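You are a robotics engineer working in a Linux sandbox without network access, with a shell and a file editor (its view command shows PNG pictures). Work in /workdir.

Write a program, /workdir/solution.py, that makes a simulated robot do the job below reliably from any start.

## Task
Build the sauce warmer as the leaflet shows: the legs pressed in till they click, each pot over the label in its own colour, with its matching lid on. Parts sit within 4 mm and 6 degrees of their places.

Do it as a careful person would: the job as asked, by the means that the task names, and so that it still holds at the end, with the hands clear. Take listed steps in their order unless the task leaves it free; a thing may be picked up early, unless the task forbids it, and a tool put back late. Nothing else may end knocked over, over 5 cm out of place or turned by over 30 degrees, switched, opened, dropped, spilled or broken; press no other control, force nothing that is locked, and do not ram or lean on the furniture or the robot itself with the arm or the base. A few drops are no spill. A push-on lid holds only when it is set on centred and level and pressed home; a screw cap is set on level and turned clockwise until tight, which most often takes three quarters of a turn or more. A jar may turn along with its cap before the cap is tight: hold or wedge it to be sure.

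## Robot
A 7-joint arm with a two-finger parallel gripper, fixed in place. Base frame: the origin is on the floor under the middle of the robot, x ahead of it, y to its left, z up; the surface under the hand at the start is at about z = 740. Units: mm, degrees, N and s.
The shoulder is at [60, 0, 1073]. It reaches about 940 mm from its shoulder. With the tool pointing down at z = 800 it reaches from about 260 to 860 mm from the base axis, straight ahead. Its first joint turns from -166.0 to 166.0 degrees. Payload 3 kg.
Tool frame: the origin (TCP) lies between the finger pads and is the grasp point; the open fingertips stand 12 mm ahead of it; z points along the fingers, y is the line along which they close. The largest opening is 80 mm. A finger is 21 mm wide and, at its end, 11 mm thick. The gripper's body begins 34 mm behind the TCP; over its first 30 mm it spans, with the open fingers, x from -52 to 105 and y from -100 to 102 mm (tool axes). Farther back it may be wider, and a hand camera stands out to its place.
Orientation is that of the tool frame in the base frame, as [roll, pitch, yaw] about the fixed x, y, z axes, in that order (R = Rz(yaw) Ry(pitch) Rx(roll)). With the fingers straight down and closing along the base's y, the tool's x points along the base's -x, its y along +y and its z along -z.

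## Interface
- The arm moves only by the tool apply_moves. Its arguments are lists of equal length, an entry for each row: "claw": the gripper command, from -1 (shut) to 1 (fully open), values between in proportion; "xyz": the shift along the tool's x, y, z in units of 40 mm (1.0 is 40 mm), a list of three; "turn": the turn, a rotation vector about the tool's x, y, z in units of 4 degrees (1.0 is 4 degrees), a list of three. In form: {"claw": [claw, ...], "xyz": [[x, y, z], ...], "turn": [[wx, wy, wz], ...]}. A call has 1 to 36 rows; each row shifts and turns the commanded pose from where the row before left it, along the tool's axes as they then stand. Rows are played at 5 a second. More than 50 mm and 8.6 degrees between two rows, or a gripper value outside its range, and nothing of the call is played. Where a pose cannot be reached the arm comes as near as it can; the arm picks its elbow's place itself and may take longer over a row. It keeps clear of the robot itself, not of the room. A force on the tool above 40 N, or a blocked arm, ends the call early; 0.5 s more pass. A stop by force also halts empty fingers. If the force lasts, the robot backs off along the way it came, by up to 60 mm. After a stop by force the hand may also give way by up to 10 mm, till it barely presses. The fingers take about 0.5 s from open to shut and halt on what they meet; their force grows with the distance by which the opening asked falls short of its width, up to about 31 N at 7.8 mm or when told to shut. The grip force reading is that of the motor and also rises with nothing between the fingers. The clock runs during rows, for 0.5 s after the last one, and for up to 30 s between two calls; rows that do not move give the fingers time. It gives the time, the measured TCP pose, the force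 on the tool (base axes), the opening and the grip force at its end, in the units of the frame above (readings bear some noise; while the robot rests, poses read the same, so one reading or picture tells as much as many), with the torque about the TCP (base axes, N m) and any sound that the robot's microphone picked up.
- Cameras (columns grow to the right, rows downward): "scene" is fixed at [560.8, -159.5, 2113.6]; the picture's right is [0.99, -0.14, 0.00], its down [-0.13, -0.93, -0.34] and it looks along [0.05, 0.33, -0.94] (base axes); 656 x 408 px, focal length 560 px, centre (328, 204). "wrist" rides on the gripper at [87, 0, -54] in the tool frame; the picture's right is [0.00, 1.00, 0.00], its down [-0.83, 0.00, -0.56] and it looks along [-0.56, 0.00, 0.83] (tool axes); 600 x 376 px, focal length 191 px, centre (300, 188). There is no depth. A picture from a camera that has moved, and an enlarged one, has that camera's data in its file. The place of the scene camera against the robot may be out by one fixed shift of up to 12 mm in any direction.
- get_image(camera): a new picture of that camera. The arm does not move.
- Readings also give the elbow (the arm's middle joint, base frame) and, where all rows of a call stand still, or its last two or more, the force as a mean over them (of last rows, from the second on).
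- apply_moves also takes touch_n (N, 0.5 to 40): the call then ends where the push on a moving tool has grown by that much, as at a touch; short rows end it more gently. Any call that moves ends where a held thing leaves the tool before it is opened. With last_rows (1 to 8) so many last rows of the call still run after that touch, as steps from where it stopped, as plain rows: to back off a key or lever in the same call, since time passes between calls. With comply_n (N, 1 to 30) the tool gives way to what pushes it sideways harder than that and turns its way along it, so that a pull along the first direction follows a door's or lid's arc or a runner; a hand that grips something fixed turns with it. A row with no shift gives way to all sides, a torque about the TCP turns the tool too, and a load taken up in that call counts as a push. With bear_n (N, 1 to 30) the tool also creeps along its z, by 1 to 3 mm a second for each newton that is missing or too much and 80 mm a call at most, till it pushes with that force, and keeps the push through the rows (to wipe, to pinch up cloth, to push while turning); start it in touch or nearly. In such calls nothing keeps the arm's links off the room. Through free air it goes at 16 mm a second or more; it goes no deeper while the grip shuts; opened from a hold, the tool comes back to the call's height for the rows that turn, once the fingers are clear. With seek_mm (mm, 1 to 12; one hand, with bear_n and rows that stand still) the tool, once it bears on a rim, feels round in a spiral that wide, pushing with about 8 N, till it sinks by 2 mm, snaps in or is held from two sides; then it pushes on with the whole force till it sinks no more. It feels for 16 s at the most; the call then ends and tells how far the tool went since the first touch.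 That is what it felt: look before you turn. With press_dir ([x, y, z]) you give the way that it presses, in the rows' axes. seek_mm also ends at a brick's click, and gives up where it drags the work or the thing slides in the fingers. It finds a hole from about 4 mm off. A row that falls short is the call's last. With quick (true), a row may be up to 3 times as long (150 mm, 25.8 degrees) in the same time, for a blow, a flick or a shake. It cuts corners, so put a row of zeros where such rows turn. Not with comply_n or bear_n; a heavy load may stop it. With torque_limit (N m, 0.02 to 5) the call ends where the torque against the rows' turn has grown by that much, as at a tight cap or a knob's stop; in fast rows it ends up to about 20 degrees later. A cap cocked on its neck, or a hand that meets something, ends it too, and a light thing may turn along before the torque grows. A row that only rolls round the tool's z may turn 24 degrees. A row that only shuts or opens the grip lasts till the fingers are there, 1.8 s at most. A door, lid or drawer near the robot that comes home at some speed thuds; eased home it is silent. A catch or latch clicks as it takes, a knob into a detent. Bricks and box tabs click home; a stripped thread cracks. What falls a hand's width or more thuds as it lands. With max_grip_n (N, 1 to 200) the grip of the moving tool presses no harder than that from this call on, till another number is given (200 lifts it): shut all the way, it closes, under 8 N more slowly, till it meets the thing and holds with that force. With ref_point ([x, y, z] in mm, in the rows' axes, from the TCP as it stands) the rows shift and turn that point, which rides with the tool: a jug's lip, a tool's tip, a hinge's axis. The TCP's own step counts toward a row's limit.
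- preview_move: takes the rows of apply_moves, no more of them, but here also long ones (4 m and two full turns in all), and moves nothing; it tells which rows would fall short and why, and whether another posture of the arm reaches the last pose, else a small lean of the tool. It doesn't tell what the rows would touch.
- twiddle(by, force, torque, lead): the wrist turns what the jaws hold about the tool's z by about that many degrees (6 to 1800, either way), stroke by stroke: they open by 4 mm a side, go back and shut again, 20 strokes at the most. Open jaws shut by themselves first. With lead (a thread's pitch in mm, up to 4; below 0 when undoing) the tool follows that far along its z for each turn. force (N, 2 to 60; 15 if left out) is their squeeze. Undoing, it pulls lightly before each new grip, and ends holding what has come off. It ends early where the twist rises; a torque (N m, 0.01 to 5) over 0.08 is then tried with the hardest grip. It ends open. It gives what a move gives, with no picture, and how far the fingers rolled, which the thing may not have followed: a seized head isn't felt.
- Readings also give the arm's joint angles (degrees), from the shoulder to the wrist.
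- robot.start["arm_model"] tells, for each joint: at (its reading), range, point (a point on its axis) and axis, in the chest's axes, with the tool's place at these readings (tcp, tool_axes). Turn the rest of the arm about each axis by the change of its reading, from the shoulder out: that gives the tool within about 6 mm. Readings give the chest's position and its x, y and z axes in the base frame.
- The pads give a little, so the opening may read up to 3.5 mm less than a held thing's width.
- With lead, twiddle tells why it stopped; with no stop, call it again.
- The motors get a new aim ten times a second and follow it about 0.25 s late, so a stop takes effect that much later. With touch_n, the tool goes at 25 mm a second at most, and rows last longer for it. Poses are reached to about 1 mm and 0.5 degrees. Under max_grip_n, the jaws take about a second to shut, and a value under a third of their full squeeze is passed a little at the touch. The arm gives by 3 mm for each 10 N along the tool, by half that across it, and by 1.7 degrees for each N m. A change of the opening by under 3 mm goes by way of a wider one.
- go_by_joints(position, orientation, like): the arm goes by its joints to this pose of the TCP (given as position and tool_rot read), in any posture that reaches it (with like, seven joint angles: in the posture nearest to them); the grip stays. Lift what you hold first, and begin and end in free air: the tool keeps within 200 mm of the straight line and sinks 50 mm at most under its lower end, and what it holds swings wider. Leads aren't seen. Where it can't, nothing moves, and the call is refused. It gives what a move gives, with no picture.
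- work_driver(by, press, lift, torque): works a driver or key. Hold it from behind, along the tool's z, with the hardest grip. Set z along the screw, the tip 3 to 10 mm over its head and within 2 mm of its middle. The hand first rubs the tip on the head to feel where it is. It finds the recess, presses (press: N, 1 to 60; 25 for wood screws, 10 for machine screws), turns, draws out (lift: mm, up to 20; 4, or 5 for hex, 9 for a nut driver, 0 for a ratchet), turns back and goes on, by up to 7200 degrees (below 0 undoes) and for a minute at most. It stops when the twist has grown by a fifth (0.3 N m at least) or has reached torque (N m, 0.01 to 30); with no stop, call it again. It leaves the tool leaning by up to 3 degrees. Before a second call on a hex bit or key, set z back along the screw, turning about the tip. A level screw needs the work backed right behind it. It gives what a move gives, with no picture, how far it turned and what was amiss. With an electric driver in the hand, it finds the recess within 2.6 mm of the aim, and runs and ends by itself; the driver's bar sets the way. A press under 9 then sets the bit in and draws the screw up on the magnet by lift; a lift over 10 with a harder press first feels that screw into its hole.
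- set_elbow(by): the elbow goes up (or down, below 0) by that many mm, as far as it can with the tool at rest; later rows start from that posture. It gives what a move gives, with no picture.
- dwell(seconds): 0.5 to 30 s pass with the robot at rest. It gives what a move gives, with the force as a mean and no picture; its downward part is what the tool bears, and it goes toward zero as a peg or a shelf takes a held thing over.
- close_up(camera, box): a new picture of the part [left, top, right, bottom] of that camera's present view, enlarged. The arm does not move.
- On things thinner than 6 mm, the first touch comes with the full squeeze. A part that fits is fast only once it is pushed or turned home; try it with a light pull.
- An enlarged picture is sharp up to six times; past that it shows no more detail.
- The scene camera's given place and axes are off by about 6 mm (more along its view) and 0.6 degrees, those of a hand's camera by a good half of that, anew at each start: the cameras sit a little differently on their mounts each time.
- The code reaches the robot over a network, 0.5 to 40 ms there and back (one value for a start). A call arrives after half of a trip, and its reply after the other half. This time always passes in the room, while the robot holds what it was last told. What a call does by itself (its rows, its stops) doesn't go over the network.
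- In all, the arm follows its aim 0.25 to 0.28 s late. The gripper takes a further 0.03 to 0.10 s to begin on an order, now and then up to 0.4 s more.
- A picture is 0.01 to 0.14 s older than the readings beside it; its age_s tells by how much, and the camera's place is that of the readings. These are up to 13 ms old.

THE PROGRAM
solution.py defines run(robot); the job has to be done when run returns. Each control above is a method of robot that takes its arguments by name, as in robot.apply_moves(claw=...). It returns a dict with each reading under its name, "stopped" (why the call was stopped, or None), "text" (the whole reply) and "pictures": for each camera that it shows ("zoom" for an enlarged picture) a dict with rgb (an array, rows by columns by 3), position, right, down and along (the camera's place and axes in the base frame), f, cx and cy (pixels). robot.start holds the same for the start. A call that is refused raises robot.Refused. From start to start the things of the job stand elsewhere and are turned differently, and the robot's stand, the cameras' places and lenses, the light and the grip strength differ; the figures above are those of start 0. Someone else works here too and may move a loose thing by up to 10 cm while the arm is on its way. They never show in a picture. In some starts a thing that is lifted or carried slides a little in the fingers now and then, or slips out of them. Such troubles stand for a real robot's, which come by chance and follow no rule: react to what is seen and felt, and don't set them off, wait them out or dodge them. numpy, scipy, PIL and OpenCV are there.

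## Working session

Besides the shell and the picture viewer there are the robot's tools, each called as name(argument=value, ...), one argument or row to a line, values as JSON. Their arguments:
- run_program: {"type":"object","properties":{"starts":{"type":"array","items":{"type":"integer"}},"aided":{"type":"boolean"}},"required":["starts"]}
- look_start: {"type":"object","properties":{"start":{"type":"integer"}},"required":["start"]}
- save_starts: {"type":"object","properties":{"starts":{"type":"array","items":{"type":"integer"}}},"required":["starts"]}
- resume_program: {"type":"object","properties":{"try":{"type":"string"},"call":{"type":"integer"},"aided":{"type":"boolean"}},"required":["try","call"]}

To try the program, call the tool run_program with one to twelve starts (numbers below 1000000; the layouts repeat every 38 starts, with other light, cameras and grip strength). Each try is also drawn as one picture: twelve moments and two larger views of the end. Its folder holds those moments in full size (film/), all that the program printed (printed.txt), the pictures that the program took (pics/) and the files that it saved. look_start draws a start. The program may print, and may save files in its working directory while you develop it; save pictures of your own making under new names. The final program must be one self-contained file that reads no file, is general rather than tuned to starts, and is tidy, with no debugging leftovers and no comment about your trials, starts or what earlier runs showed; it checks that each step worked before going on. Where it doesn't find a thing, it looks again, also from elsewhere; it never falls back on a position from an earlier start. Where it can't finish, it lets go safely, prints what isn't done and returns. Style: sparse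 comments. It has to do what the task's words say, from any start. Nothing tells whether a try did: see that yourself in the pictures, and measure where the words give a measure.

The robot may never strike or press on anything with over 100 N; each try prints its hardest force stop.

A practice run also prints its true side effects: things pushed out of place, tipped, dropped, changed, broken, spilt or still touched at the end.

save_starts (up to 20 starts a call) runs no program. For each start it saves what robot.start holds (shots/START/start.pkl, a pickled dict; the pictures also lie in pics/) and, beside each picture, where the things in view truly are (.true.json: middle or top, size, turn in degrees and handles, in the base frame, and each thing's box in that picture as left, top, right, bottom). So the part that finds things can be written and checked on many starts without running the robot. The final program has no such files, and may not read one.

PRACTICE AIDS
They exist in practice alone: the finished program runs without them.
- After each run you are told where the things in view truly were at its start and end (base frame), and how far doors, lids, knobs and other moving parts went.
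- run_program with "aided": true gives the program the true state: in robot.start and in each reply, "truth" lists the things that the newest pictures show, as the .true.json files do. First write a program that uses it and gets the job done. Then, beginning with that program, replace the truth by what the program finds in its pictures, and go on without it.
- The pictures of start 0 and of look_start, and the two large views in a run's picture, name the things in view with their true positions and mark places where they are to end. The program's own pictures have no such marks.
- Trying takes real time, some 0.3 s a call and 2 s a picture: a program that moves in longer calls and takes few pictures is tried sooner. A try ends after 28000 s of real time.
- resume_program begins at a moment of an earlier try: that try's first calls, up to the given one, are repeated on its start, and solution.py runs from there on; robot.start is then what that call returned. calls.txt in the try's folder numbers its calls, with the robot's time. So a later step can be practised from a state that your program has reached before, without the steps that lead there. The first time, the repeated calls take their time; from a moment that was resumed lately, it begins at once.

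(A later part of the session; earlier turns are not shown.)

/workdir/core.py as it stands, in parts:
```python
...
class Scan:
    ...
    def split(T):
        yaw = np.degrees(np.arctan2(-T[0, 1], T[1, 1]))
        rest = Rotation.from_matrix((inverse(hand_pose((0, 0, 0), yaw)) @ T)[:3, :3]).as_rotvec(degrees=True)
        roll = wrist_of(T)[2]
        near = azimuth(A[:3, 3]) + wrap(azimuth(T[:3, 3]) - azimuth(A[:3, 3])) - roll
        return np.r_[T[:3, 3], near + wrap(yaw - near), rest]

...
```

run_program(
  starts=[220,221,222,223,224,225,226,227,228,229,230,231],
)

```text
start 220: the program ran to its end; ended at 588 s after 403 calls; force stops 0; side effects: none; picture: runs/051_start220/film.png
truly, at the start (base frame, mm): slate base middle [404.0, 444.0, 751.0], turned 145.0 degrees; warmer plate middle [155.0, 707.0, 758.0], turned 33.0 degrees; tealight middle [738.0, 294.0, 752.0], turned -42.0 degrees; red sauce pot middle [774.0, 237.0, 769.0], turned 131.0 degrees; red pot lid middle [709.0, 163.0, 759.0], turned -148.0 degrees; tealight middle [540.0, 507.0, 748.0], turned 167.0 degrees; black sauce pot middle [602.0, 453.0, 765.0], turned -106.0 degrees; black pot lid middle [544.0, 127.0, 759.0], turned 105.0 degrees; tealight middle [374.0, 284.0, 748.0], turned -112.0 degrees; pink sauce pot middle [625.0, 89.0, 769.0], turned 135.0 degrees; pink pot lid middle [732.0, 71.0, 755.0], turned -51.0 degrees; warmer leg middle [140.0, 566.0, 800.0], turned 123.0 degrees; warmer leg middle [190.0, 599.0, 800.0], turned 123.0 degrees; warmer leg middle [240.0, 631.0, 800.0], turned 123.0 degrees; warmer leg middle [290.0, 664.0, 800.0], turned 123.0 degrees; green pot tray middle [643.0, 212.0, 747.0], turned -45.0 degrees
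truly, at the end (base frame, mm): slate base middle [403.0, 443.0, 751.0], turned 145.0 degrees; warmer plate middle [399.0, 436.0, 842.0], turned -35.0 degrees; red sauce pot middle [466.0, 388.0, 832.0], turned 152.0 degrees; red pot lid middle [466.0, 388.0, 865.0], turned -118.0 degrees; black sauce pot middle [399.0, 434.0, 832.0], turned -95.0 degrees; black pot lid middle [399.0, 434.0, 865.0], turned 141.0 degrees; pink sauce pot middle [332.0, 483.0, 832.0], turned -175.0 degrees; pink pot lid middle [331.0, 483.0, 865.0], turned 4.0 degrees; warmer leg middle [480.0, 337.0, 800.0], turned 81.0 degrees; warmer leg middle [519.0, 392.0, 800.0], turned 85.0 degrees; warmer leg middle [316.0, 535.0, 800.0], turned 114.0 degrees; warmer leg middle [277.0, 479.0, 800.0], turned 120.0 degrees; warmer leaflet middle [653.0, 648.0, 873.0], turned -42.0 degrees; green leg tray middle [174.0, 678.0, 753.0], turned -57.0 degrees
Setback: the black lid isn't held any more
Done.

start 221: the program ran to its end; ended at 458 s after 337 calls; force stops 0; side effects: none; picture: runs/051_start221/film.png
truly, at the start (base frame, mm): slate base middle [452.0, 488.0, 751.0], turned 123.0 degrees; warmer plate middle [197.0, 738.0, 758.0], turned 40.0 degrees; tealight middle [629.0, 189.0, 752.0], turned 39.0 degrees; red sauce pot middle [842.0, 383.0, 765.0], turned 40.0 degrees; red pot lid middle [742.0, 325.0, 759.0], turned 135.0 degrees; tealight middle [590.0, 268.0, 752.0], turned 111.0 degrees; black sauce pot middle [773.0, 226.0, 769.0], turned -179.0 degrees; black pot lid middle [388.0, 344.0, 755.0], turned -97.0 degrees; tealight middle [436.0, 266.0, 748.0], turned -10.0 degrees; pink sauce pot middle [699.0, 39.0, 765.0], turned -128.0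 degrees; pink pot lid middle [672.0, 255.0, 759.0], turned 135.0 degrees; warmer leg middle [199.0, 596.0, 800.0], turned 130.0 degrees; warmer leg middle [245.0, 634.0, 800.0], turned 130.0 degrees; warmer leg middle [291.0, 673.0, 800.0], turned 130.0 degrees; warmer leg middle [337.0, 711.0, 800.0], turned 130.0 degrees; green pot tray middle [679.0, 247.0, 747.0], turned -45.0 degrees
truly, at the end (base frame, mm): slate base middle [451.0, 488.0, 751.0], turned 123.0 degrees; warmer plate middle [444.0, 484.0, 842.0], turned -57.0 degrees; red sauce pot middle [489.0, 415.0, 832.0], turned -18.0 degrees; red pot lid middle [489.0, 414.0, 865.0], turned 153.0 degrees; black sauce pot middle [445.0, 483.0, 832.0], turned -147.0 degrees; black pot lid middle [446.0, 483.0, 865.0], turned -89.0 degrees; pink sauce pot middle [399.0, 551.0, 832.0], turned -91.0 degrees; pink pot lid middle [400.0, 552.0, 865.0], turned 175.0 degrees; warmer leg middle [540.0, 397.0, 800.0], turned 93.0 degrees; warmer leg middle [482.0, 360.0, 800.0], turned 86.0 degrees; warmer leg middle [406.0, 606.0, 800.0], turned 118.0 degrees; warmer leg middle [349.0, 569.0, 800.0], turned 124.0 degrees; warmer leaflet middle [647.0, 722.0, 873.0], turned -46.0 degrees; green leg tray middle [220.0, 711.0, 753.0], turned -50.0 degrees
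Setback: the leg isn't held any more
Done.

start 222: the program ran to its end; ended at 430 s after 325 calls; force stops 0; side effects: none; picture: runs/051_start222/film.png
truly, at the start (base frame, mm): slate base middle [391.0, 434.0, 751.0], turned -137.0 degrees; warmer plate middle [213.0, 650.0, 758.0], turned 46.0 degrees; tealight middle [614.0, 112.0, 752.0], turned -132.0 degrees; red sauce pot middle [863.0, 289.0, 765.0], turned 3.0 degrees; red pot lid middle [610.0, 412.0, 755.0], turned -161.0 degrees; tealight middle [734.0, 290.0, 752.0], turned 54.0 degrees; black sauce pot middle [652.0, 173.0, 769.0], turned -147.0 degrees; black pot lid middle [449.0, 282.0, 755.0], turned -28.0 degrees; tealight middle [456.0, 183.0, 748.0], turned 103.0 degrees; pink sauce pot middle [673.0, -35.0, 765.0], turned 4.0 degrees; pink pot lid middle [750.0, 28.0, 755.0], turned -147.0 degrees; warmer leg middle [229.0, 509.0, 800.0], turned 136.0 degrees; warmer leg middle [271.0, 552.0, 800.0], turned 136.0 degrees; warmer leg middle [313.0, 595.0, 800.0], turned 136.0 degrees; warmer leg middle [355.0, 637.0, 800.0], turned 136.0 degrees; green leg tray middle [238.0, 626.0, 753.0], turned -44.0 degrees
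truly, at the end (base frame, mm): slate base middle [391.0, 433.0, 751.0], turned -137.0 degrees; warmer plate middle [397.0, 426.0, 842.0], turned 43.0 degrees; red sauce pot middle [458.0, 483.0, 832.0], turned 40.0 degrees; red pot lid middle [458.0, 483.0, 865.0], turned -148.0 degrees; black sauce pot middle [396.0, 426.0, 832.0], turned -110.0 degrees; black pot lid middle [396.0, 427.0, 865.0], turned -6.0 degrees; pink sauce pot middle [336.0, 370.0, 832.0], turned 62.0 degrees; pink pot lid middle [337.0, 370.0, 865.0], turned -90.0 degrees; warmer leg middle [465.0, 536.0, 800.0], turned 117.0 degrees; warmer leg middle [511.0, 486.0, 800.0], turned 137.0 degrees; warmer leg middle [282.0, 368.0, 800.0], turned 126.0 degrees; warmer leg middle [329.0, 318.0, 800.0], turned 142.0 degrees; green leg tray middle [238.0, 626.0, 753.0], turned -44.0 degrees; warmer leaflet middle [634.0, 649.0, 873.0], turned -50.0 degrees
Done.

start 223: the program ran to its end; ended at 420 s after 307 calls; force stops 0; side effects: none; picture: runs/051_start223/film.png
truly, at the start (base frame, mm): slate base middle [502.0, 391.0, 751.0], turned 142.0 degrees; warmer plate middle [206.0, 584.0, 758.0], turned 44.0 degrees; tealight middle [742.0, -45.0, 748.0], turned -1.0 degrees; red sauce pot middle [779.0, 89.0, 769.0], turned -75.0 degrees; red pot lid middle [742.0, 184.0, 759.0], turned 135.0 degrees; tealight middle [393.0, 306.0, 748.0], turned -145.0 degrees; black sauce pot middle [901.0, 159.0, 765.0], turned 17.0 degrees; black pot lid middle [547.0, 83.0, 759.0], turned -39.0 degrees; tealight middle [501.0, 200.0, 748.0], turned -157.0 degrees; pink sauce pot middle [696.0, 30.0, 769.0], turned 140.0 degrees; pink pot lid middle [610.0, 150.0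, 759.0], turned -105.0 degrees; warmer leg middle [217.0, 443.0, 800.0], turned 134.0 degrees; warmer leg middle [260.0, 484.0, 800.0], turned 134.0 degrees; warmer leg middle [304.0, 525.0, 800.0], turned 134.0 degrees; warmer leg middle [347.0, 567.0, 800.0], turned 134.0 degrees; warmer leaflet middle [631.0, 555.0, 873.0], turned -45.0 degrees
truly, at the end (base frame, mm): slate base middle [502.0, 391.0, 751.0], turned 142.0 degrees; warmer plate middle [497.0, 385.0, 842.0], turned -38.0 degrees; red sauce pot middle [561.0, 334.0, 832.0], turned -48.0 degrees; red pot lid middle [561.0, 334.0, 865.0], turned 151.0 degrees; black sauce pot middle [496.0, 384.0, 832.0], turned -18.0 degrees; black pot lid middle [496.0, 384.0, 865.0], turned -7.0 degrees; pink sauce pot middle [431.0, 436.0, 832.0], turned -173.0 degrees; pink pot lid middle [431.0, 436.0, 865.0], turned -68.0 degrees; warmer leg middle [615.0, 335.0, 800.0], turned 92.0 degrees; warmer leg middle [573.0, 281.0, 800.0], turned 97.0 degrees; warmer leg middle [420.0, 488.0, 800.0], turned 122.0 degrees; warmer leg middle [378.0, 435.0, 800.0], turned 127.0 degrees; warmer leaflet middle [631.0, 555.0, 873.0], turned -45.0 degrees; green leg tray middle [230.0, 559.0, 753.0], turned -46.0 degrees
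Done.

start 224: the program ran to its end; ended at 589 s after 400 calls; force stops 0; side effects: none; picture: runs/051_start224/film.png
truly, at the start (base frame, mm): slate base middle [531.0, 208.0, 751.0], turned 54.0 degrees; warmer plate middle [214.0, 575.0, 758.0], turned 35.0 degrees; tealight middle [597.0, -92.0, 748.0], turned -100.0 degrees; red sauce pot middle [710.0, -25.0, 769.0], turned -137.0 degrees; red pot lid middle [796.0, 93.0, 759.0], turned -137.0 degrees; tealight middle [490.0, 417.0, 748.0], turned -107.0 degrees; black sauce pot middle [837.0, 216.0, 765.0], turned 146.0 degrees; black pot lid middle [576.0, 43.0, 759.0], turned -37.0 degrees; tealight middle [731.0, 144.0, 752.0], turned 33.0 degrees; pink sauce pot middle [889.0, 1.0, 765.0], turned 7.0 degrees; pink pot lid middle [677.0, 54.0, 759.0], turned -10.0 degrees; warmer leg middle [203.0, 433.0, 800.0], turned 125.0 degrees; warmer leg middle [252.0, 467.0, 800.0], turned 125.0 degrees; warmer leg middle [301.0, 501.0, 800.0], turned 125.0 degrees; warmer leg middle [350.0, 536.0, 800.0], turned 125.0 degrees; green pot tray middle [714.0, 71.0, 747.0], turned -45.0 degrees
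truly, at the end (base frame, mm): slate base middle [531.0, 208.0, 751.0], turned 54.0 degrees; warmer plate middle [525.0, 213.0, 842.0], turned 54.0 degrees; tealight middle [573.0, 279.0, 764.0], turned -61.0 degrees; red sauce pot middle [476.0, 146.0, 832.0], turned -107.0 degrees; red pot lid middle [476.0, 146.0, 865.0], turned -123.0 degrees; tealight middle [475.0, 146.0, 764.0], turned -134.0 degrees; black sauce pot middle [524.0, 212.0, 832.0], turned 155.0 degrees; black pot lid middle [524.0, 212.0, 865.0], turned -23.0 degrees; tealight middle [524.0, 212.0, 764.0], turned 47.0 degrees; pink sauce pot middle [573.0, 278.0, 832.0], turned 20.0 degrees; pink pot lid middle [574.0, 278.0, 865.0], turned 9.0 degrees; warmer leg middle [478.0, 93.0, 800.0], turned 64.0 degrees; warmer leg middle [423.0, 133.0, 800.0], turned -110.0 degrees; warmer leg middle [625.0, 292.0, 800.0], turned 89.0 degrees; warmer leg middle [570.0, 333.0, 800.0], turned 89.0 degrees; green pot tray middle [714.0, 71.0, 747.0], turned -45.0 degrees
Setback: a move ended early (stopped in row 14: the held thing left the tool; the commanded pose is now the measured one)
Setback: a move ended early (stopped in row 15: the held thing left the tool; the commanded pose is now the measured one)
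Done.

start 225: the program ran to its end; ended at 471 s after 342 calls; force stops 0; side effects: none; picture: runs/051_start225/film.png
truly, at the start (base frame, mm): slate base middle [652.0, 73.0, 751.0], turned -114.0 degrees; warmer plate middle [606.0, 436.0, 758.0], turned -7.0 degrees; tealight middle [414.0, -62.0, 748.0], turned -53.0 degrees; red sauce pot middle [649.0, -197.0, 769.0], turned 104.0 degrees; red pot lid middle [691.0, -410.0, 755.0], turned -140.0 degrees; tealight middle [412.0, -195.0, 748.0], turned -150.0 degrees; black sauce pot middle [683.0, -281.0, 769.0], turned 15.0 degrees; black pot lid middle [538.0, -167.0, 759.0], turned 73.0 degrees; tealight middle [820.0, -338.0, 748.0], turned 104.0 degrees; pink sauce pot middle [505.0, -329.0, 769.0], turned 90.0 degrees; pink pot lid middle [467.0, 36.0, 755.0], turned 110.0 degrees; warmer leg middle [502.0, 339.0, 800.0], turned 83.0 degrees; warmer leg middle [562.0, 331.0, 800.0], turned 83.0 degrees; warmer leg middle [621.0, 323.0, 800.0], turned 83.0 degrees; warmer leg middle [681.0, 316.0, 800.0], turned 83.0 degrees
truly, at the end (base frame, mm): slate base middle [652.0, 73.0, 751.0], turned -114.0 degrees; warmer plate middle [660.0, 69.0, 842.0], turned -114.0 degrees; red sauce pot middle [693.0, 145.0, 832.0], turned 116.0 degrees; red pot lid middle [693.0, 144.0, 865.0], turned -93.0 degrees; black sauce pot middle [659.0, 69.0, 832.0], turned 46.0 degrees; black pot lid middle [658.0, 69.0, 865.0], turned 99.0 degrees; pink sauce pot middle [626.0, -6.0, 832.0], turned 117.0 degrees; pink pot lid middle [626.0, -5.0, 865.0], turned 107.0 degrees; warmer leg middle [741.0, 169.0, 800.0], turned 61.0 degrees; warmer leg middle [679.0, 196.0, 800.0],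 turned 65.0 degrees; warmer leg middle [641.0, -58.0, 800.0], turned 46.0 degrees; warmer leg middle [579.0, -30.0, 800.0], turned 51.0 degrees; warmer leaflet middle [911.0, 161.0, 873.0], turned -89.0 degrees; green leg tray middle [601.0, 401.0, 753.0], turned -97.0 degrees
Setback: the tealight isn't where it was
Done.

start 226: the program ran to its end; ended at 449 s after 339 calls; force stops 0; side effects: none; picture: runs/051_start226/film.png
truly, at the start (base frame, mm): slate base middle [410.0, 391.0, 751.0], turned 140.0 degrees; warmer plate middle [121.0, 598.0, 758.0], turned 37.0 degrees; tealight middle [275.0, 221.0, 748.0], turned -90.0 degrees; red sauce pot middle [694.0, 161.0, 769.0], turned -13.0 degrees; red pot lid middle [761.0, 43.0, 755.0], turned 150.0 degrees; tealight middle [722.0, 275.0, 748.0], turned 143.0 degrees; black sauce pot middle [611.0, 250.0, 769.0], turned -48.0 degrees; black pot lid middle [647.0, 79.0, 759.0], turned 33.0 degrees; tealight middle [824.0, 187.0, 748.0], turned 16.0 degrees; pink sauce pot middle [428.0, 103.0, 769.0], turned -101.0 degrees; pink pot lid middle [542.0, -14.0, 759.0], turned -58.0 degrees; warmer leg middle [115.0, 456.0, 800.0], turned 127.0 degrees; warmer leg middle [163.0, 492.0, 800.0], turned 127.0 degrees; warmer leg middle [211.0, 528.0, 800.0], turned 127.0 degrees; warmer leg middle [259.0, 564.0, 800.0], turned 127.0 degrees; green pot tray middle [584.0, 113.0, 747.0], turned -50.0 degrees
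truly, at the end (base frame, mm): slate base middle [410.0, 391.0, 751.0], turned 140.0 degrees; warmer plate middle [404.0, 385.0, 842.0], turned -40.0 degrees; red sauce pot middle [468.0, 333.0, 832.0], turned 12.0 degrees; red pot lid middle [468.0, 332.0, 865.0], turned -174.0 degrees; black sauce pot middle [404.0, 385.0, 832.0], turned -22.0 degrees; black pot lid middle [404.0, 385.0, 865.0], turned 73.0 degrees; tealight middle [342.0, 437.0, 764.0], turned 56.0 degrees; pink sauce pot middle [341.0, 438.0, 832.0], turned -61.0 degrees; pink pot lid middle [342.0, 438.0, 865.0], turned 2.0 degrees; warmer leg middle [522.0, 332.0, 800.0], turned 81.0 degrees; warmer leg middle [331.0, 490.0, 800.0], turned 110.0 degrees; warmer leg middle [287.0, 437.0, 800.0], turned 116.0 degrees; warmer leg middle [479.0, 279.0, 800.0], turned 91.0 degrees; warmer leaflet middle [538.0, 596.0, 873.0], turned -45.0 degrees; green leg tray middle [142.0, 570.0, 753.0], turned -53.0 degrees; green pot tray middle [584.0, 113.0, 747.0], turned -50.0 degrees
Done.

start 227: the program ran to its end; ended at 447 s after 333 calls; force stops 0; side effects: none; picture: runs/051_start227/film.png
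truly, at the start (base frame, mm): slate base middle [404.0, 410.0, 751.0], turned -46.0 degrees; warmer plate middle [155.0, 677.0, 758.0], turned 46.0 degrees; tealight middle [647.0, 343.0, 752.0], turned 26.0 degrees; red sauce pot middle [701.0, 183.0, 769.0], turned -36.0 degrees; red pot lid middle [552.0, 437.0, 755.0], turned 95.0 degrees; tealight middle [394.0, 584.0, 748.0], turned 168.0 degrees; black sauce pot middle [811.0, 350.0, 765.0], turned -119.0 degrees; black pot lid middle [566.0, 148.0, 759.0], turned 135.0 degrees; tealight middle [798.0, 152.0, 748.0], turned -35.0 degrees; pink sauce pot middle [333.0, 251.0, 765.0], turned -150.0 degrees; pink pot lid middle [634.0, 235.0, 759.0], turned 31.0 degrees; warmer leg middle [173.0, 536.0, 800.0], turned 136.0 degrees; warmer leg middle [214.0, 580.0, 800.0], turned 136.0 degrees; warmer leg middle [255.0, 623.0, 800.0], turned 136.0 degrees; warmer leg middle [297.0, 667.0, 800.0], turned 136.0 degrees; green pot tray middle [643.0, 212.0, 747.0], turned -45.0 degrees
truly, at the end (base frame, mm): slate base middle [404.0, 410.0, 751.0], turned -46.0 degrees; warmer plate middle [410.0, 417.0, 842.0], turned -46.0 degrees; red sauce pot middle [352.0, 475.0, 832.0], turned 9.0 degrees; red pot lid middle [351.0, 476.0, 865.0], turned 105.0 degrees; black sauce pot middle [410.0, 418.0, 832.0], turned -96.0 degrees; black pot lid middle [409.0, 418.0, 865.0], turned 169.0 degrees; pink sauce pot middle [466.0, 358.0, 832.0], turned -150.0 degrees; pink pot lid middle [466.0, 358.0, 865.0], turned 50.0 degrees; warmer leg middle [299.0, 481.0, 800.0], turned 124.0 degrees; warmer leg middle [348.0, 528.0, 800.0], turned 124.0 degrees; warmer leg middle [472.0, 303.0, 800.0], turned 99.0 degrees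; warmer leg middle [521.0, 350.0, 800.0], turned 104.0 degrees; warmer leaflet middle [643.0, 637.0, 873.0], turned -39.0 degrees; green leg tray middle [180.0, 653.0, 753.0], turned -44.0 degrees; green pot tray middle [643.0, 212.0, 747.0], turned -45.0 degrees
Done.

start 228: the program ran to its end; ended at 431 s after 323 calls; force stops 0; side effects: none; picture: runs/051_start228/film.png
truly, at the start (base frame, mm): slate base middle [495.0, 489.0, 751.0], turned 38.0 degrees; warmer plate middle [260.0, 658.0, 758.0], turned 51.0 degrees; tealight middle [410.0, 295.0, 748.0], turned -176.0 degrees; red sauce pot middle [802.0, 124.0, 769.0], turned 135.0 degrees; red pot lid middle [719.0, 54.0, 759.0], turned 116.0 degrees; tealight middle [469.0, 206.0, 748.0], turned -68.0 degrees; black sauce pot middle [904.0, 202.0, 769.0], turned 155.0 degrees; black pot lid middle [629.0, 317.0, 755.0], turned 173.0 degrees; tealight middle [778.0, 257.0, 752.0], turned -116.0 degrees; pink sauce pot middle [890.0, 91.0, 765.0], turned -122.0 degrees; pink pot lid middle [711.0, 363.0, 755.0], turned 164.0 degrees; warmer leg middle [288.0, 518.0, 800.0], turned 141.0 degrees; warmer leg middle [326.0, 565.0, 800.0], turned 141.0 degrees; warmer leg middle [364.0, 611.0, 800.0], turned 141.0 degrees; warmer leg middle [402.0, 657.0, 800.0], turned 141.0 degrees; green leg tray middle [287.0, 635.0, 753.0], turned -39.0 degrees
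truly, at the end (base frame, mm): slate base middle [495.0, 489.0, 751.0], turned 38.0 degrees; warmer plate middle [489.0, 496.0, 842.0], turned 38.0 degrees; red sauce pot middle [425.0, 445.0, 832.0], turned 178.0 degrees; red pot lid middle [426.0, 446.0, 865.0], turned 164.0 degrees; black sauce pot middle [489.0, 495.0, 832.0], turned 123.0 degrees; black pot lid middle [490.0, 495.0, 865.0], turned -170.0 degrees; pink sauce pot middle [555.0, 547.0, 832.0], turned -80.0 degrees; pink pot lid middle [555.0, 548.0, 865.0], turned -178.0 degrees; warmer leg middle [413.0, 392.0, 800.0], turned 123.0 degrees; warmer leg middle [371.0, 445.0, 800.0], turned 143.0 degrees; warmer leg middle [608.0, 546.0, 800.0], turned 123.0 degrees; warmer leg middle [566.0, 599.0, 800.0], turned 149.0 degrees; warmer leaflet middle [752.0, 617.0, 873.0], turned -43.0 degrees; green leg tray middle [287.0, 635.0, 753.0], turned -39.0 degrees
Done.

start 229: the program ran to its end; ended at 437 s after 322 calls; force stops 0; side effects: none; picture: runs/051_start229/film.png
truly, at the start (base frame, mm): slate base middle [441.0, 442.0, 751.0], turned 147.0 degrees; warmer plate middle [120.0, 661.0, 758.0], turned 49.0 degrees; tealight middle [585.0, 18.0, 752.0], turned 128.0 degrees; red sauce pot middle [755.0, 92.0, 765.0], turned 129.0 degrees; red pot lid middle [604.0, 106.0, 759.0], turned -47.0 degrees; tealight middle [236.0, 416.0, 748.0], turned 75.0 degrees; black sauce pot middle [731.0, 195.0, 769.0], turned 135.0 degrees; black pot lid middle [496.0, 148.0, 759.0], turned -22.0 degrees; tealight middle [354.0, 239.0, 748.0], turned 37.0 degrees; pink sauce pot middle [752.0, 296.0, 765.0], turned -158.0 degrees; pink pot lid middle [371.0, 318.0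, 755.0], turned -140.0 degrees; warmer leg middle [143.0, 520.0, 800.0], turned 139.0 degrees; warmer leg middle [183.0, 565.0, 800.0], turned 139.0 degrees; warmer leg middle [223.0, 610.0, 800.0], turned 139.0 degrees; warmer leg middle [263.0, 655.0, 800.0], turned 139.0 degrees; warmer leaflet middle [508.0, 700.0, 873.0], turned -49.0 degrees
truly, at the end (base frame, mm): slate base middle [441.0, 442.0, 751.0], turned 147.0 degrees; warmer plate middle [437.0, 435.0, 842.0], turned -33.0 degrees; tealight middle [367.0, 478.0, 764.0], turned -174.0 degrees; red sauce pot middle [506.0, 390.0, 832.0], turned 167.0 degrees; red pot lid middle [506.0, 390.0, 865.0], turned -14.0 degrees; tealight middle [437.0, 435.0, 764.0], turned 57.0 degrees; black sauce pot middle [437.0, 435.0, 832.0], turned 167.0 degrees; black pot lid middle [436.0, 434.0, 865.0], turned 9.0 degrees; tealight middle [505.0, 389.0, 764.0], turned 39.0 degrees; pink sauce pot middle [367.0, 479.0, 832.0], turned -126.0 degrees; pink pot lid middle [367.0, 479.0, 865.0], turned -128.0 degrees; warmer leg middle [559.0, 396.0, 800.0], turned 97.0 degrees; warmer leg middle [522.0, 339.0, 800.0], turned 98.0 degrees; warmer leg middle [351.0, 531.0, 800.0], turned 127.0 degrees; warmer leg middle [314.0, 474.0, 800.0], turned 128.0 degrees; warmer leaflet middle [508.0, 700.0, 873.0], turned -49.0 degrees
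Done.

start 230: the program ran to its end; ended at 526 s after 386 calls; force stops 0; side effects: none; picture: runs/051_start230/film.png
truly, at the start (base frame, mm): slate base middle [522.0, 351.0, 751.0], turned -52.0 degrees; warmer plate middle [258.0, 586.0, 758.0], turned 39.0 degrees; tealight middle [837.0, 180.0, 752.0], turned -143.0 degrees; red sauce pot middle [929.0, 67.0, 765.0], turned 47.0 degrees; red pot lid middle [533.0, 140.0, 755.0], turned 2.0 degrees; tealight middle [389.0, 216.0, 748.0], turned 136.0 degrees; black sauce pot middle [686.0, 390.0, 765.0], turned -167.0 degrees; black pot lid middle [709.0, 4.0, 759.0], turned 44.0 degrees; tealight middle [845.0, -34.0, 748.0], turned -101.0 degrees; pink sauce pot middle [452.0, 180.0, 765.0], turned -139.0 degrees; pink pot lid middle [754.0, 192.0, 759.0], turned 42.0 degrees; warmer leg middle [257.0, 443.0, 800.0], turned 129.0 degrees; warmer leg middle [304.0, 481.0, 800.0], turned 129.0 degrees; warmer leg middle [351.0, 519.0, 800.0], turned 129.0 degrees; warmer leg middle [397.0, 556.0, 800.0], turned 129.0 degrees; green leg tray middle [280.0, 558.0, 753.0], turned -51.0 degrees
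truly, at the end (base frame, mm): slate base middle [522.0, 351.0, 751.0], turned -52.0 degrees; warmer plate middle [528.0, 357.0, 842.0], turned -52.0 degrees; red sauce pot middle [478.0, 424.0, 832.0], turned 10.0 degrees; red pot lid middle [478.0, 423.0, 865.0], turned 36.0 degrees; black sauce pot middle [529.0, 359.0, 832.0], turned -157.0 degrees; black pot lid middle [529.0, 359.0, 865.0], turned 82.0 degrees; pink sauce pot middle [578.0, 292.0, 832.0], turned -136.0 degrees; pink pot lid middle [578.0, 293.0, 865.0], turned 54.0 degrees; warmer leg middle [426.0, 434.0, 800.0], turned 114.0 degrees; warmer leg middle [479.0, 476.0, 800.0], turned 113.0 degrees; warmer leg middle [577.0, 238.0, 800.0], turned 93.0 degrees; warmer leg middle [631.0, 279.0, 800.0], turned 98.0 degrees; warmer leaflet middle [780.0, 539.0, 873.0], turned -45.0 degrees; green leg tray middle [280.0, 558.0, 753.0], turned -51.0 degrees
Setback: the tealight isn't where it was
Setback: a move ended early (stopped in row 7: the held thing left the tool; the commanded pose is now the measured one)
Done.

start 231: the program ran to its end; ended at 400 s after 300 calls; force stops 0; side effects: none; picture: runs/051_start231/film.png
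truly, at the start (base frame, mm): slate base middle [551.0, 390.0, 751.0], turned -46.0 degrees; warmer plate middle [273.0, 643.0, 758.0], turned 50.0 degrees; tealight middle [667.0, 199.0, 752.0], turned -42.0 degrees; red sauce pot middle [794.0, -11.0, 765.0], turned -166.0 degrees; red pot lid middle [744.0, 175.0, 759.0], turned 111.0 degrees; tealight middle [651.0, 469.0, 748.0], turned -65.0 degrees; black sauce pot middle [831.0, 136.0, 769.0], turned 1.0 degrees; black pot lid middle [707.0, 260.0, 759.0], turned -108.0 degrees; tealight middle [605.0, 531.0, 748.0], turned 122.0 degrees; pink sauce pot middle [731.0, 54.0, 769.0], turned 135.0 degrees; pink pot lid middle [487.0, 275.0, 755.0], turned 93.0 degrees; warmer leg middle [300.0, 503.0, 800.0], turned 140.0 degrees; warmer leg middle [339.0, 549.0, 800.0], turned 140.0 degrees; warmer leg middle [377.0, 595.0, 800.0], turned 140.0 degrees; warmer leg middle [416.0, 642.0, 800.0], turned 140.0 degrees; green pot tray middle [750.0, 177.0, 747.0], turned -45.0 degrees
truly, at the end (base frame, mm): slate base middle [550.0, 389.0, 751.0], turned -46.0 degrees; warmer plate middle [558.0, 395.0, 842.0], turned -46.0 degrees; red sauce pot middle [500.0, 456.0, 832.0], turned -117.0 degrees; red pot lid middle [501.0, 456.0, 865.0], turned 142.0 degrees; black sauce pot middle [558.0, 397.0, 832.0], turned 30.0 degrees; black pot lid middle [558.0, 396.0, 865.0], turned -93.0 degrees; pink sauce pot middle [614.0, 336.0, 832.0], turned 164.0 degrees; pink pot lid middle [613.0, 336.0, 865.0], turned 91.0 degrees; warmer leg middle [446.0, 462.0, 800.0], turned 124.0 degrees; warmer leg middle [496.0, 509.0, 800.0], turned 124.0 degrees; warmer leg middle [617.0, 282.0, 800.0], turned 104.0 degrees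; warmer leg middle [667.0, 329.0, 800.0], turned 109.0 degrees; warmer leaflet middle [721.0, 634.0, 873.0], turned -44.0 degrees; green pot tray middle [750.0, 177.0, 747.0], turned -45.0 degrees; green leg tray middle [300.0, 620.0, 753.0], turned -40.0 degrees
Done.
```

```bash
cd /workdir; cat > t_meas.py <<'E'
import sys,numpy as np
# line: start bx by yaw | plate x y yaw | red pot, red lid, black pot, black lid, pink pot, pink lid, 4 legs (x y each)
for l in sys.stdin:
    v=np.array(l.split(),float)
    if not len(v): continue
    s,b,a=int(v[0]),v[1:3],np.radians(v[3]); R=np.array([[np.cos(a),-np.sin(a)],[np.sin(a),np.cos(a)]])
    pl=(v[4:6]-b)@R-(0,8.4); dy=(v[6]-v[3]+90)%180-90
    P=(v[7:].reshape(-1,2)-b)@R-(0,8.4)
    pots=np.linalg.norm(P[:6]-[(-82.2,0)]*2+np.zeros((1,2)) if 0 else P[:6]-np.array([(-82.2,0)]*2+[(0,0)]*2+[(82.2,0)]*2),axis=1)
    legs=np.linalg.norm(abs(P[6:])-(124.2,34.1),axis=1)
    print(s,'plate %.1f mm %d deg'%(np.linalg.norm(pl),dy),'pots/lids max %.1f'%pots.max(),'legs max %.1f'%legs.max(),'corners',len({tuple(np.sign(p)) for p in P[6:]}))
E
python3 t_meas.py <<'E'
220 403 443 145 399 436 -35 466 388 466 388 399 434 399 434 332 483 331 483 480 337 519 392 316 535 277 479
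221 451 488 123 444 484 -57 489 415 489 414 445 483 446 483 399 551 400 552 540 397 482 360 406 606 349 569
222 391 433 -137 397 426 43 458 483 458 483 396 426 396 427 336 370 337 370 465 536 511 486 282 368 329 318
223 502 391 142 497 385 -38 561 334 561 334 496 384 496 384 431 436 431 436 615 335 573 281 420 488 378 435
224 531 208 54 525 213 54 476 146 476 146 524 212 524 212 573 278 574 278 478 93 423 133 625 292 570 333
225 652 73 -114 660 69 -114 693 145 693 144 659 69 658 69 626 -6 626 -5 741 169 679 196 641 -58 579 -30
226 410 391 140 404 385 -40 468 333 468 332 404 385 404 385 341 438 342 438 522 332 331 490 287 437 479 279
227 404 410 -46 410 417 -46 352 475 351 476 410 418 409 418 466 358 466 358 299 481 348 528 472 303 521 350
228 495 489 38 489 496 38 425 445 426 446 489 495 490 495 555 547 555 548 413 392 371 445 608 546 566 599
229 441 442 147 437 435 -33 506 390 506 390 437 435 436 434 367 479 367 479 559 396 522 339 351 531 314 474
230 522 351 -52 528 357 -52 478 424 478 423 529 359 529 359 578 292 578 293 426 434 479 476 577 238 631 279
231 550 389 -46 558 395 -46 500 456 501 456 558 397 558 396 614 336 613 336 446 462 496 509 617 282 667 329
E
```

```text
220 plate 0.8 mm 0 deg pots/lids max 2.3 legs max 0.9 corners 4
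221 plate 0.6 mm 0 deg pots/lids max 2.1 legs max 1.3 corners 4
222 plate 0.9 mm 0 deg pots/lids max 1.2 legs max 1.1 corners 4
223 plate 0.6 mm 0 deg pots/lids max 1.5 legs max 1.0 corners 4
224 plate 0.8 mm 0 deg pots/lids max 2.1 legs max 1.4 corners 4
225 plate 0.7 mm 0 deg pots/lids max 1.8 legs max 1.0 corners 4
226 plate 0.7 mm 0 deg pots/lids max 1.3 legs max 1.4 corners 4
227 plate 1.2 mm 0 deg pots/lids max 2.4 legs max 0.9 corners 4
228 plate 0.9 mm 0 deg pots/lids max 1.8 legs max 1.0 corners 4
229 plate 0.6 mm 0 deg pots/lids max 1.0 legs max 0.3 corners 4
230 plate 1.0 mm 0 deg pots/lids max 3.1 legs max 1.4 corners 4
231 plate 2.0 mm 0 deg pots/lids max 2.9 legs max 2.0 corners 4
```

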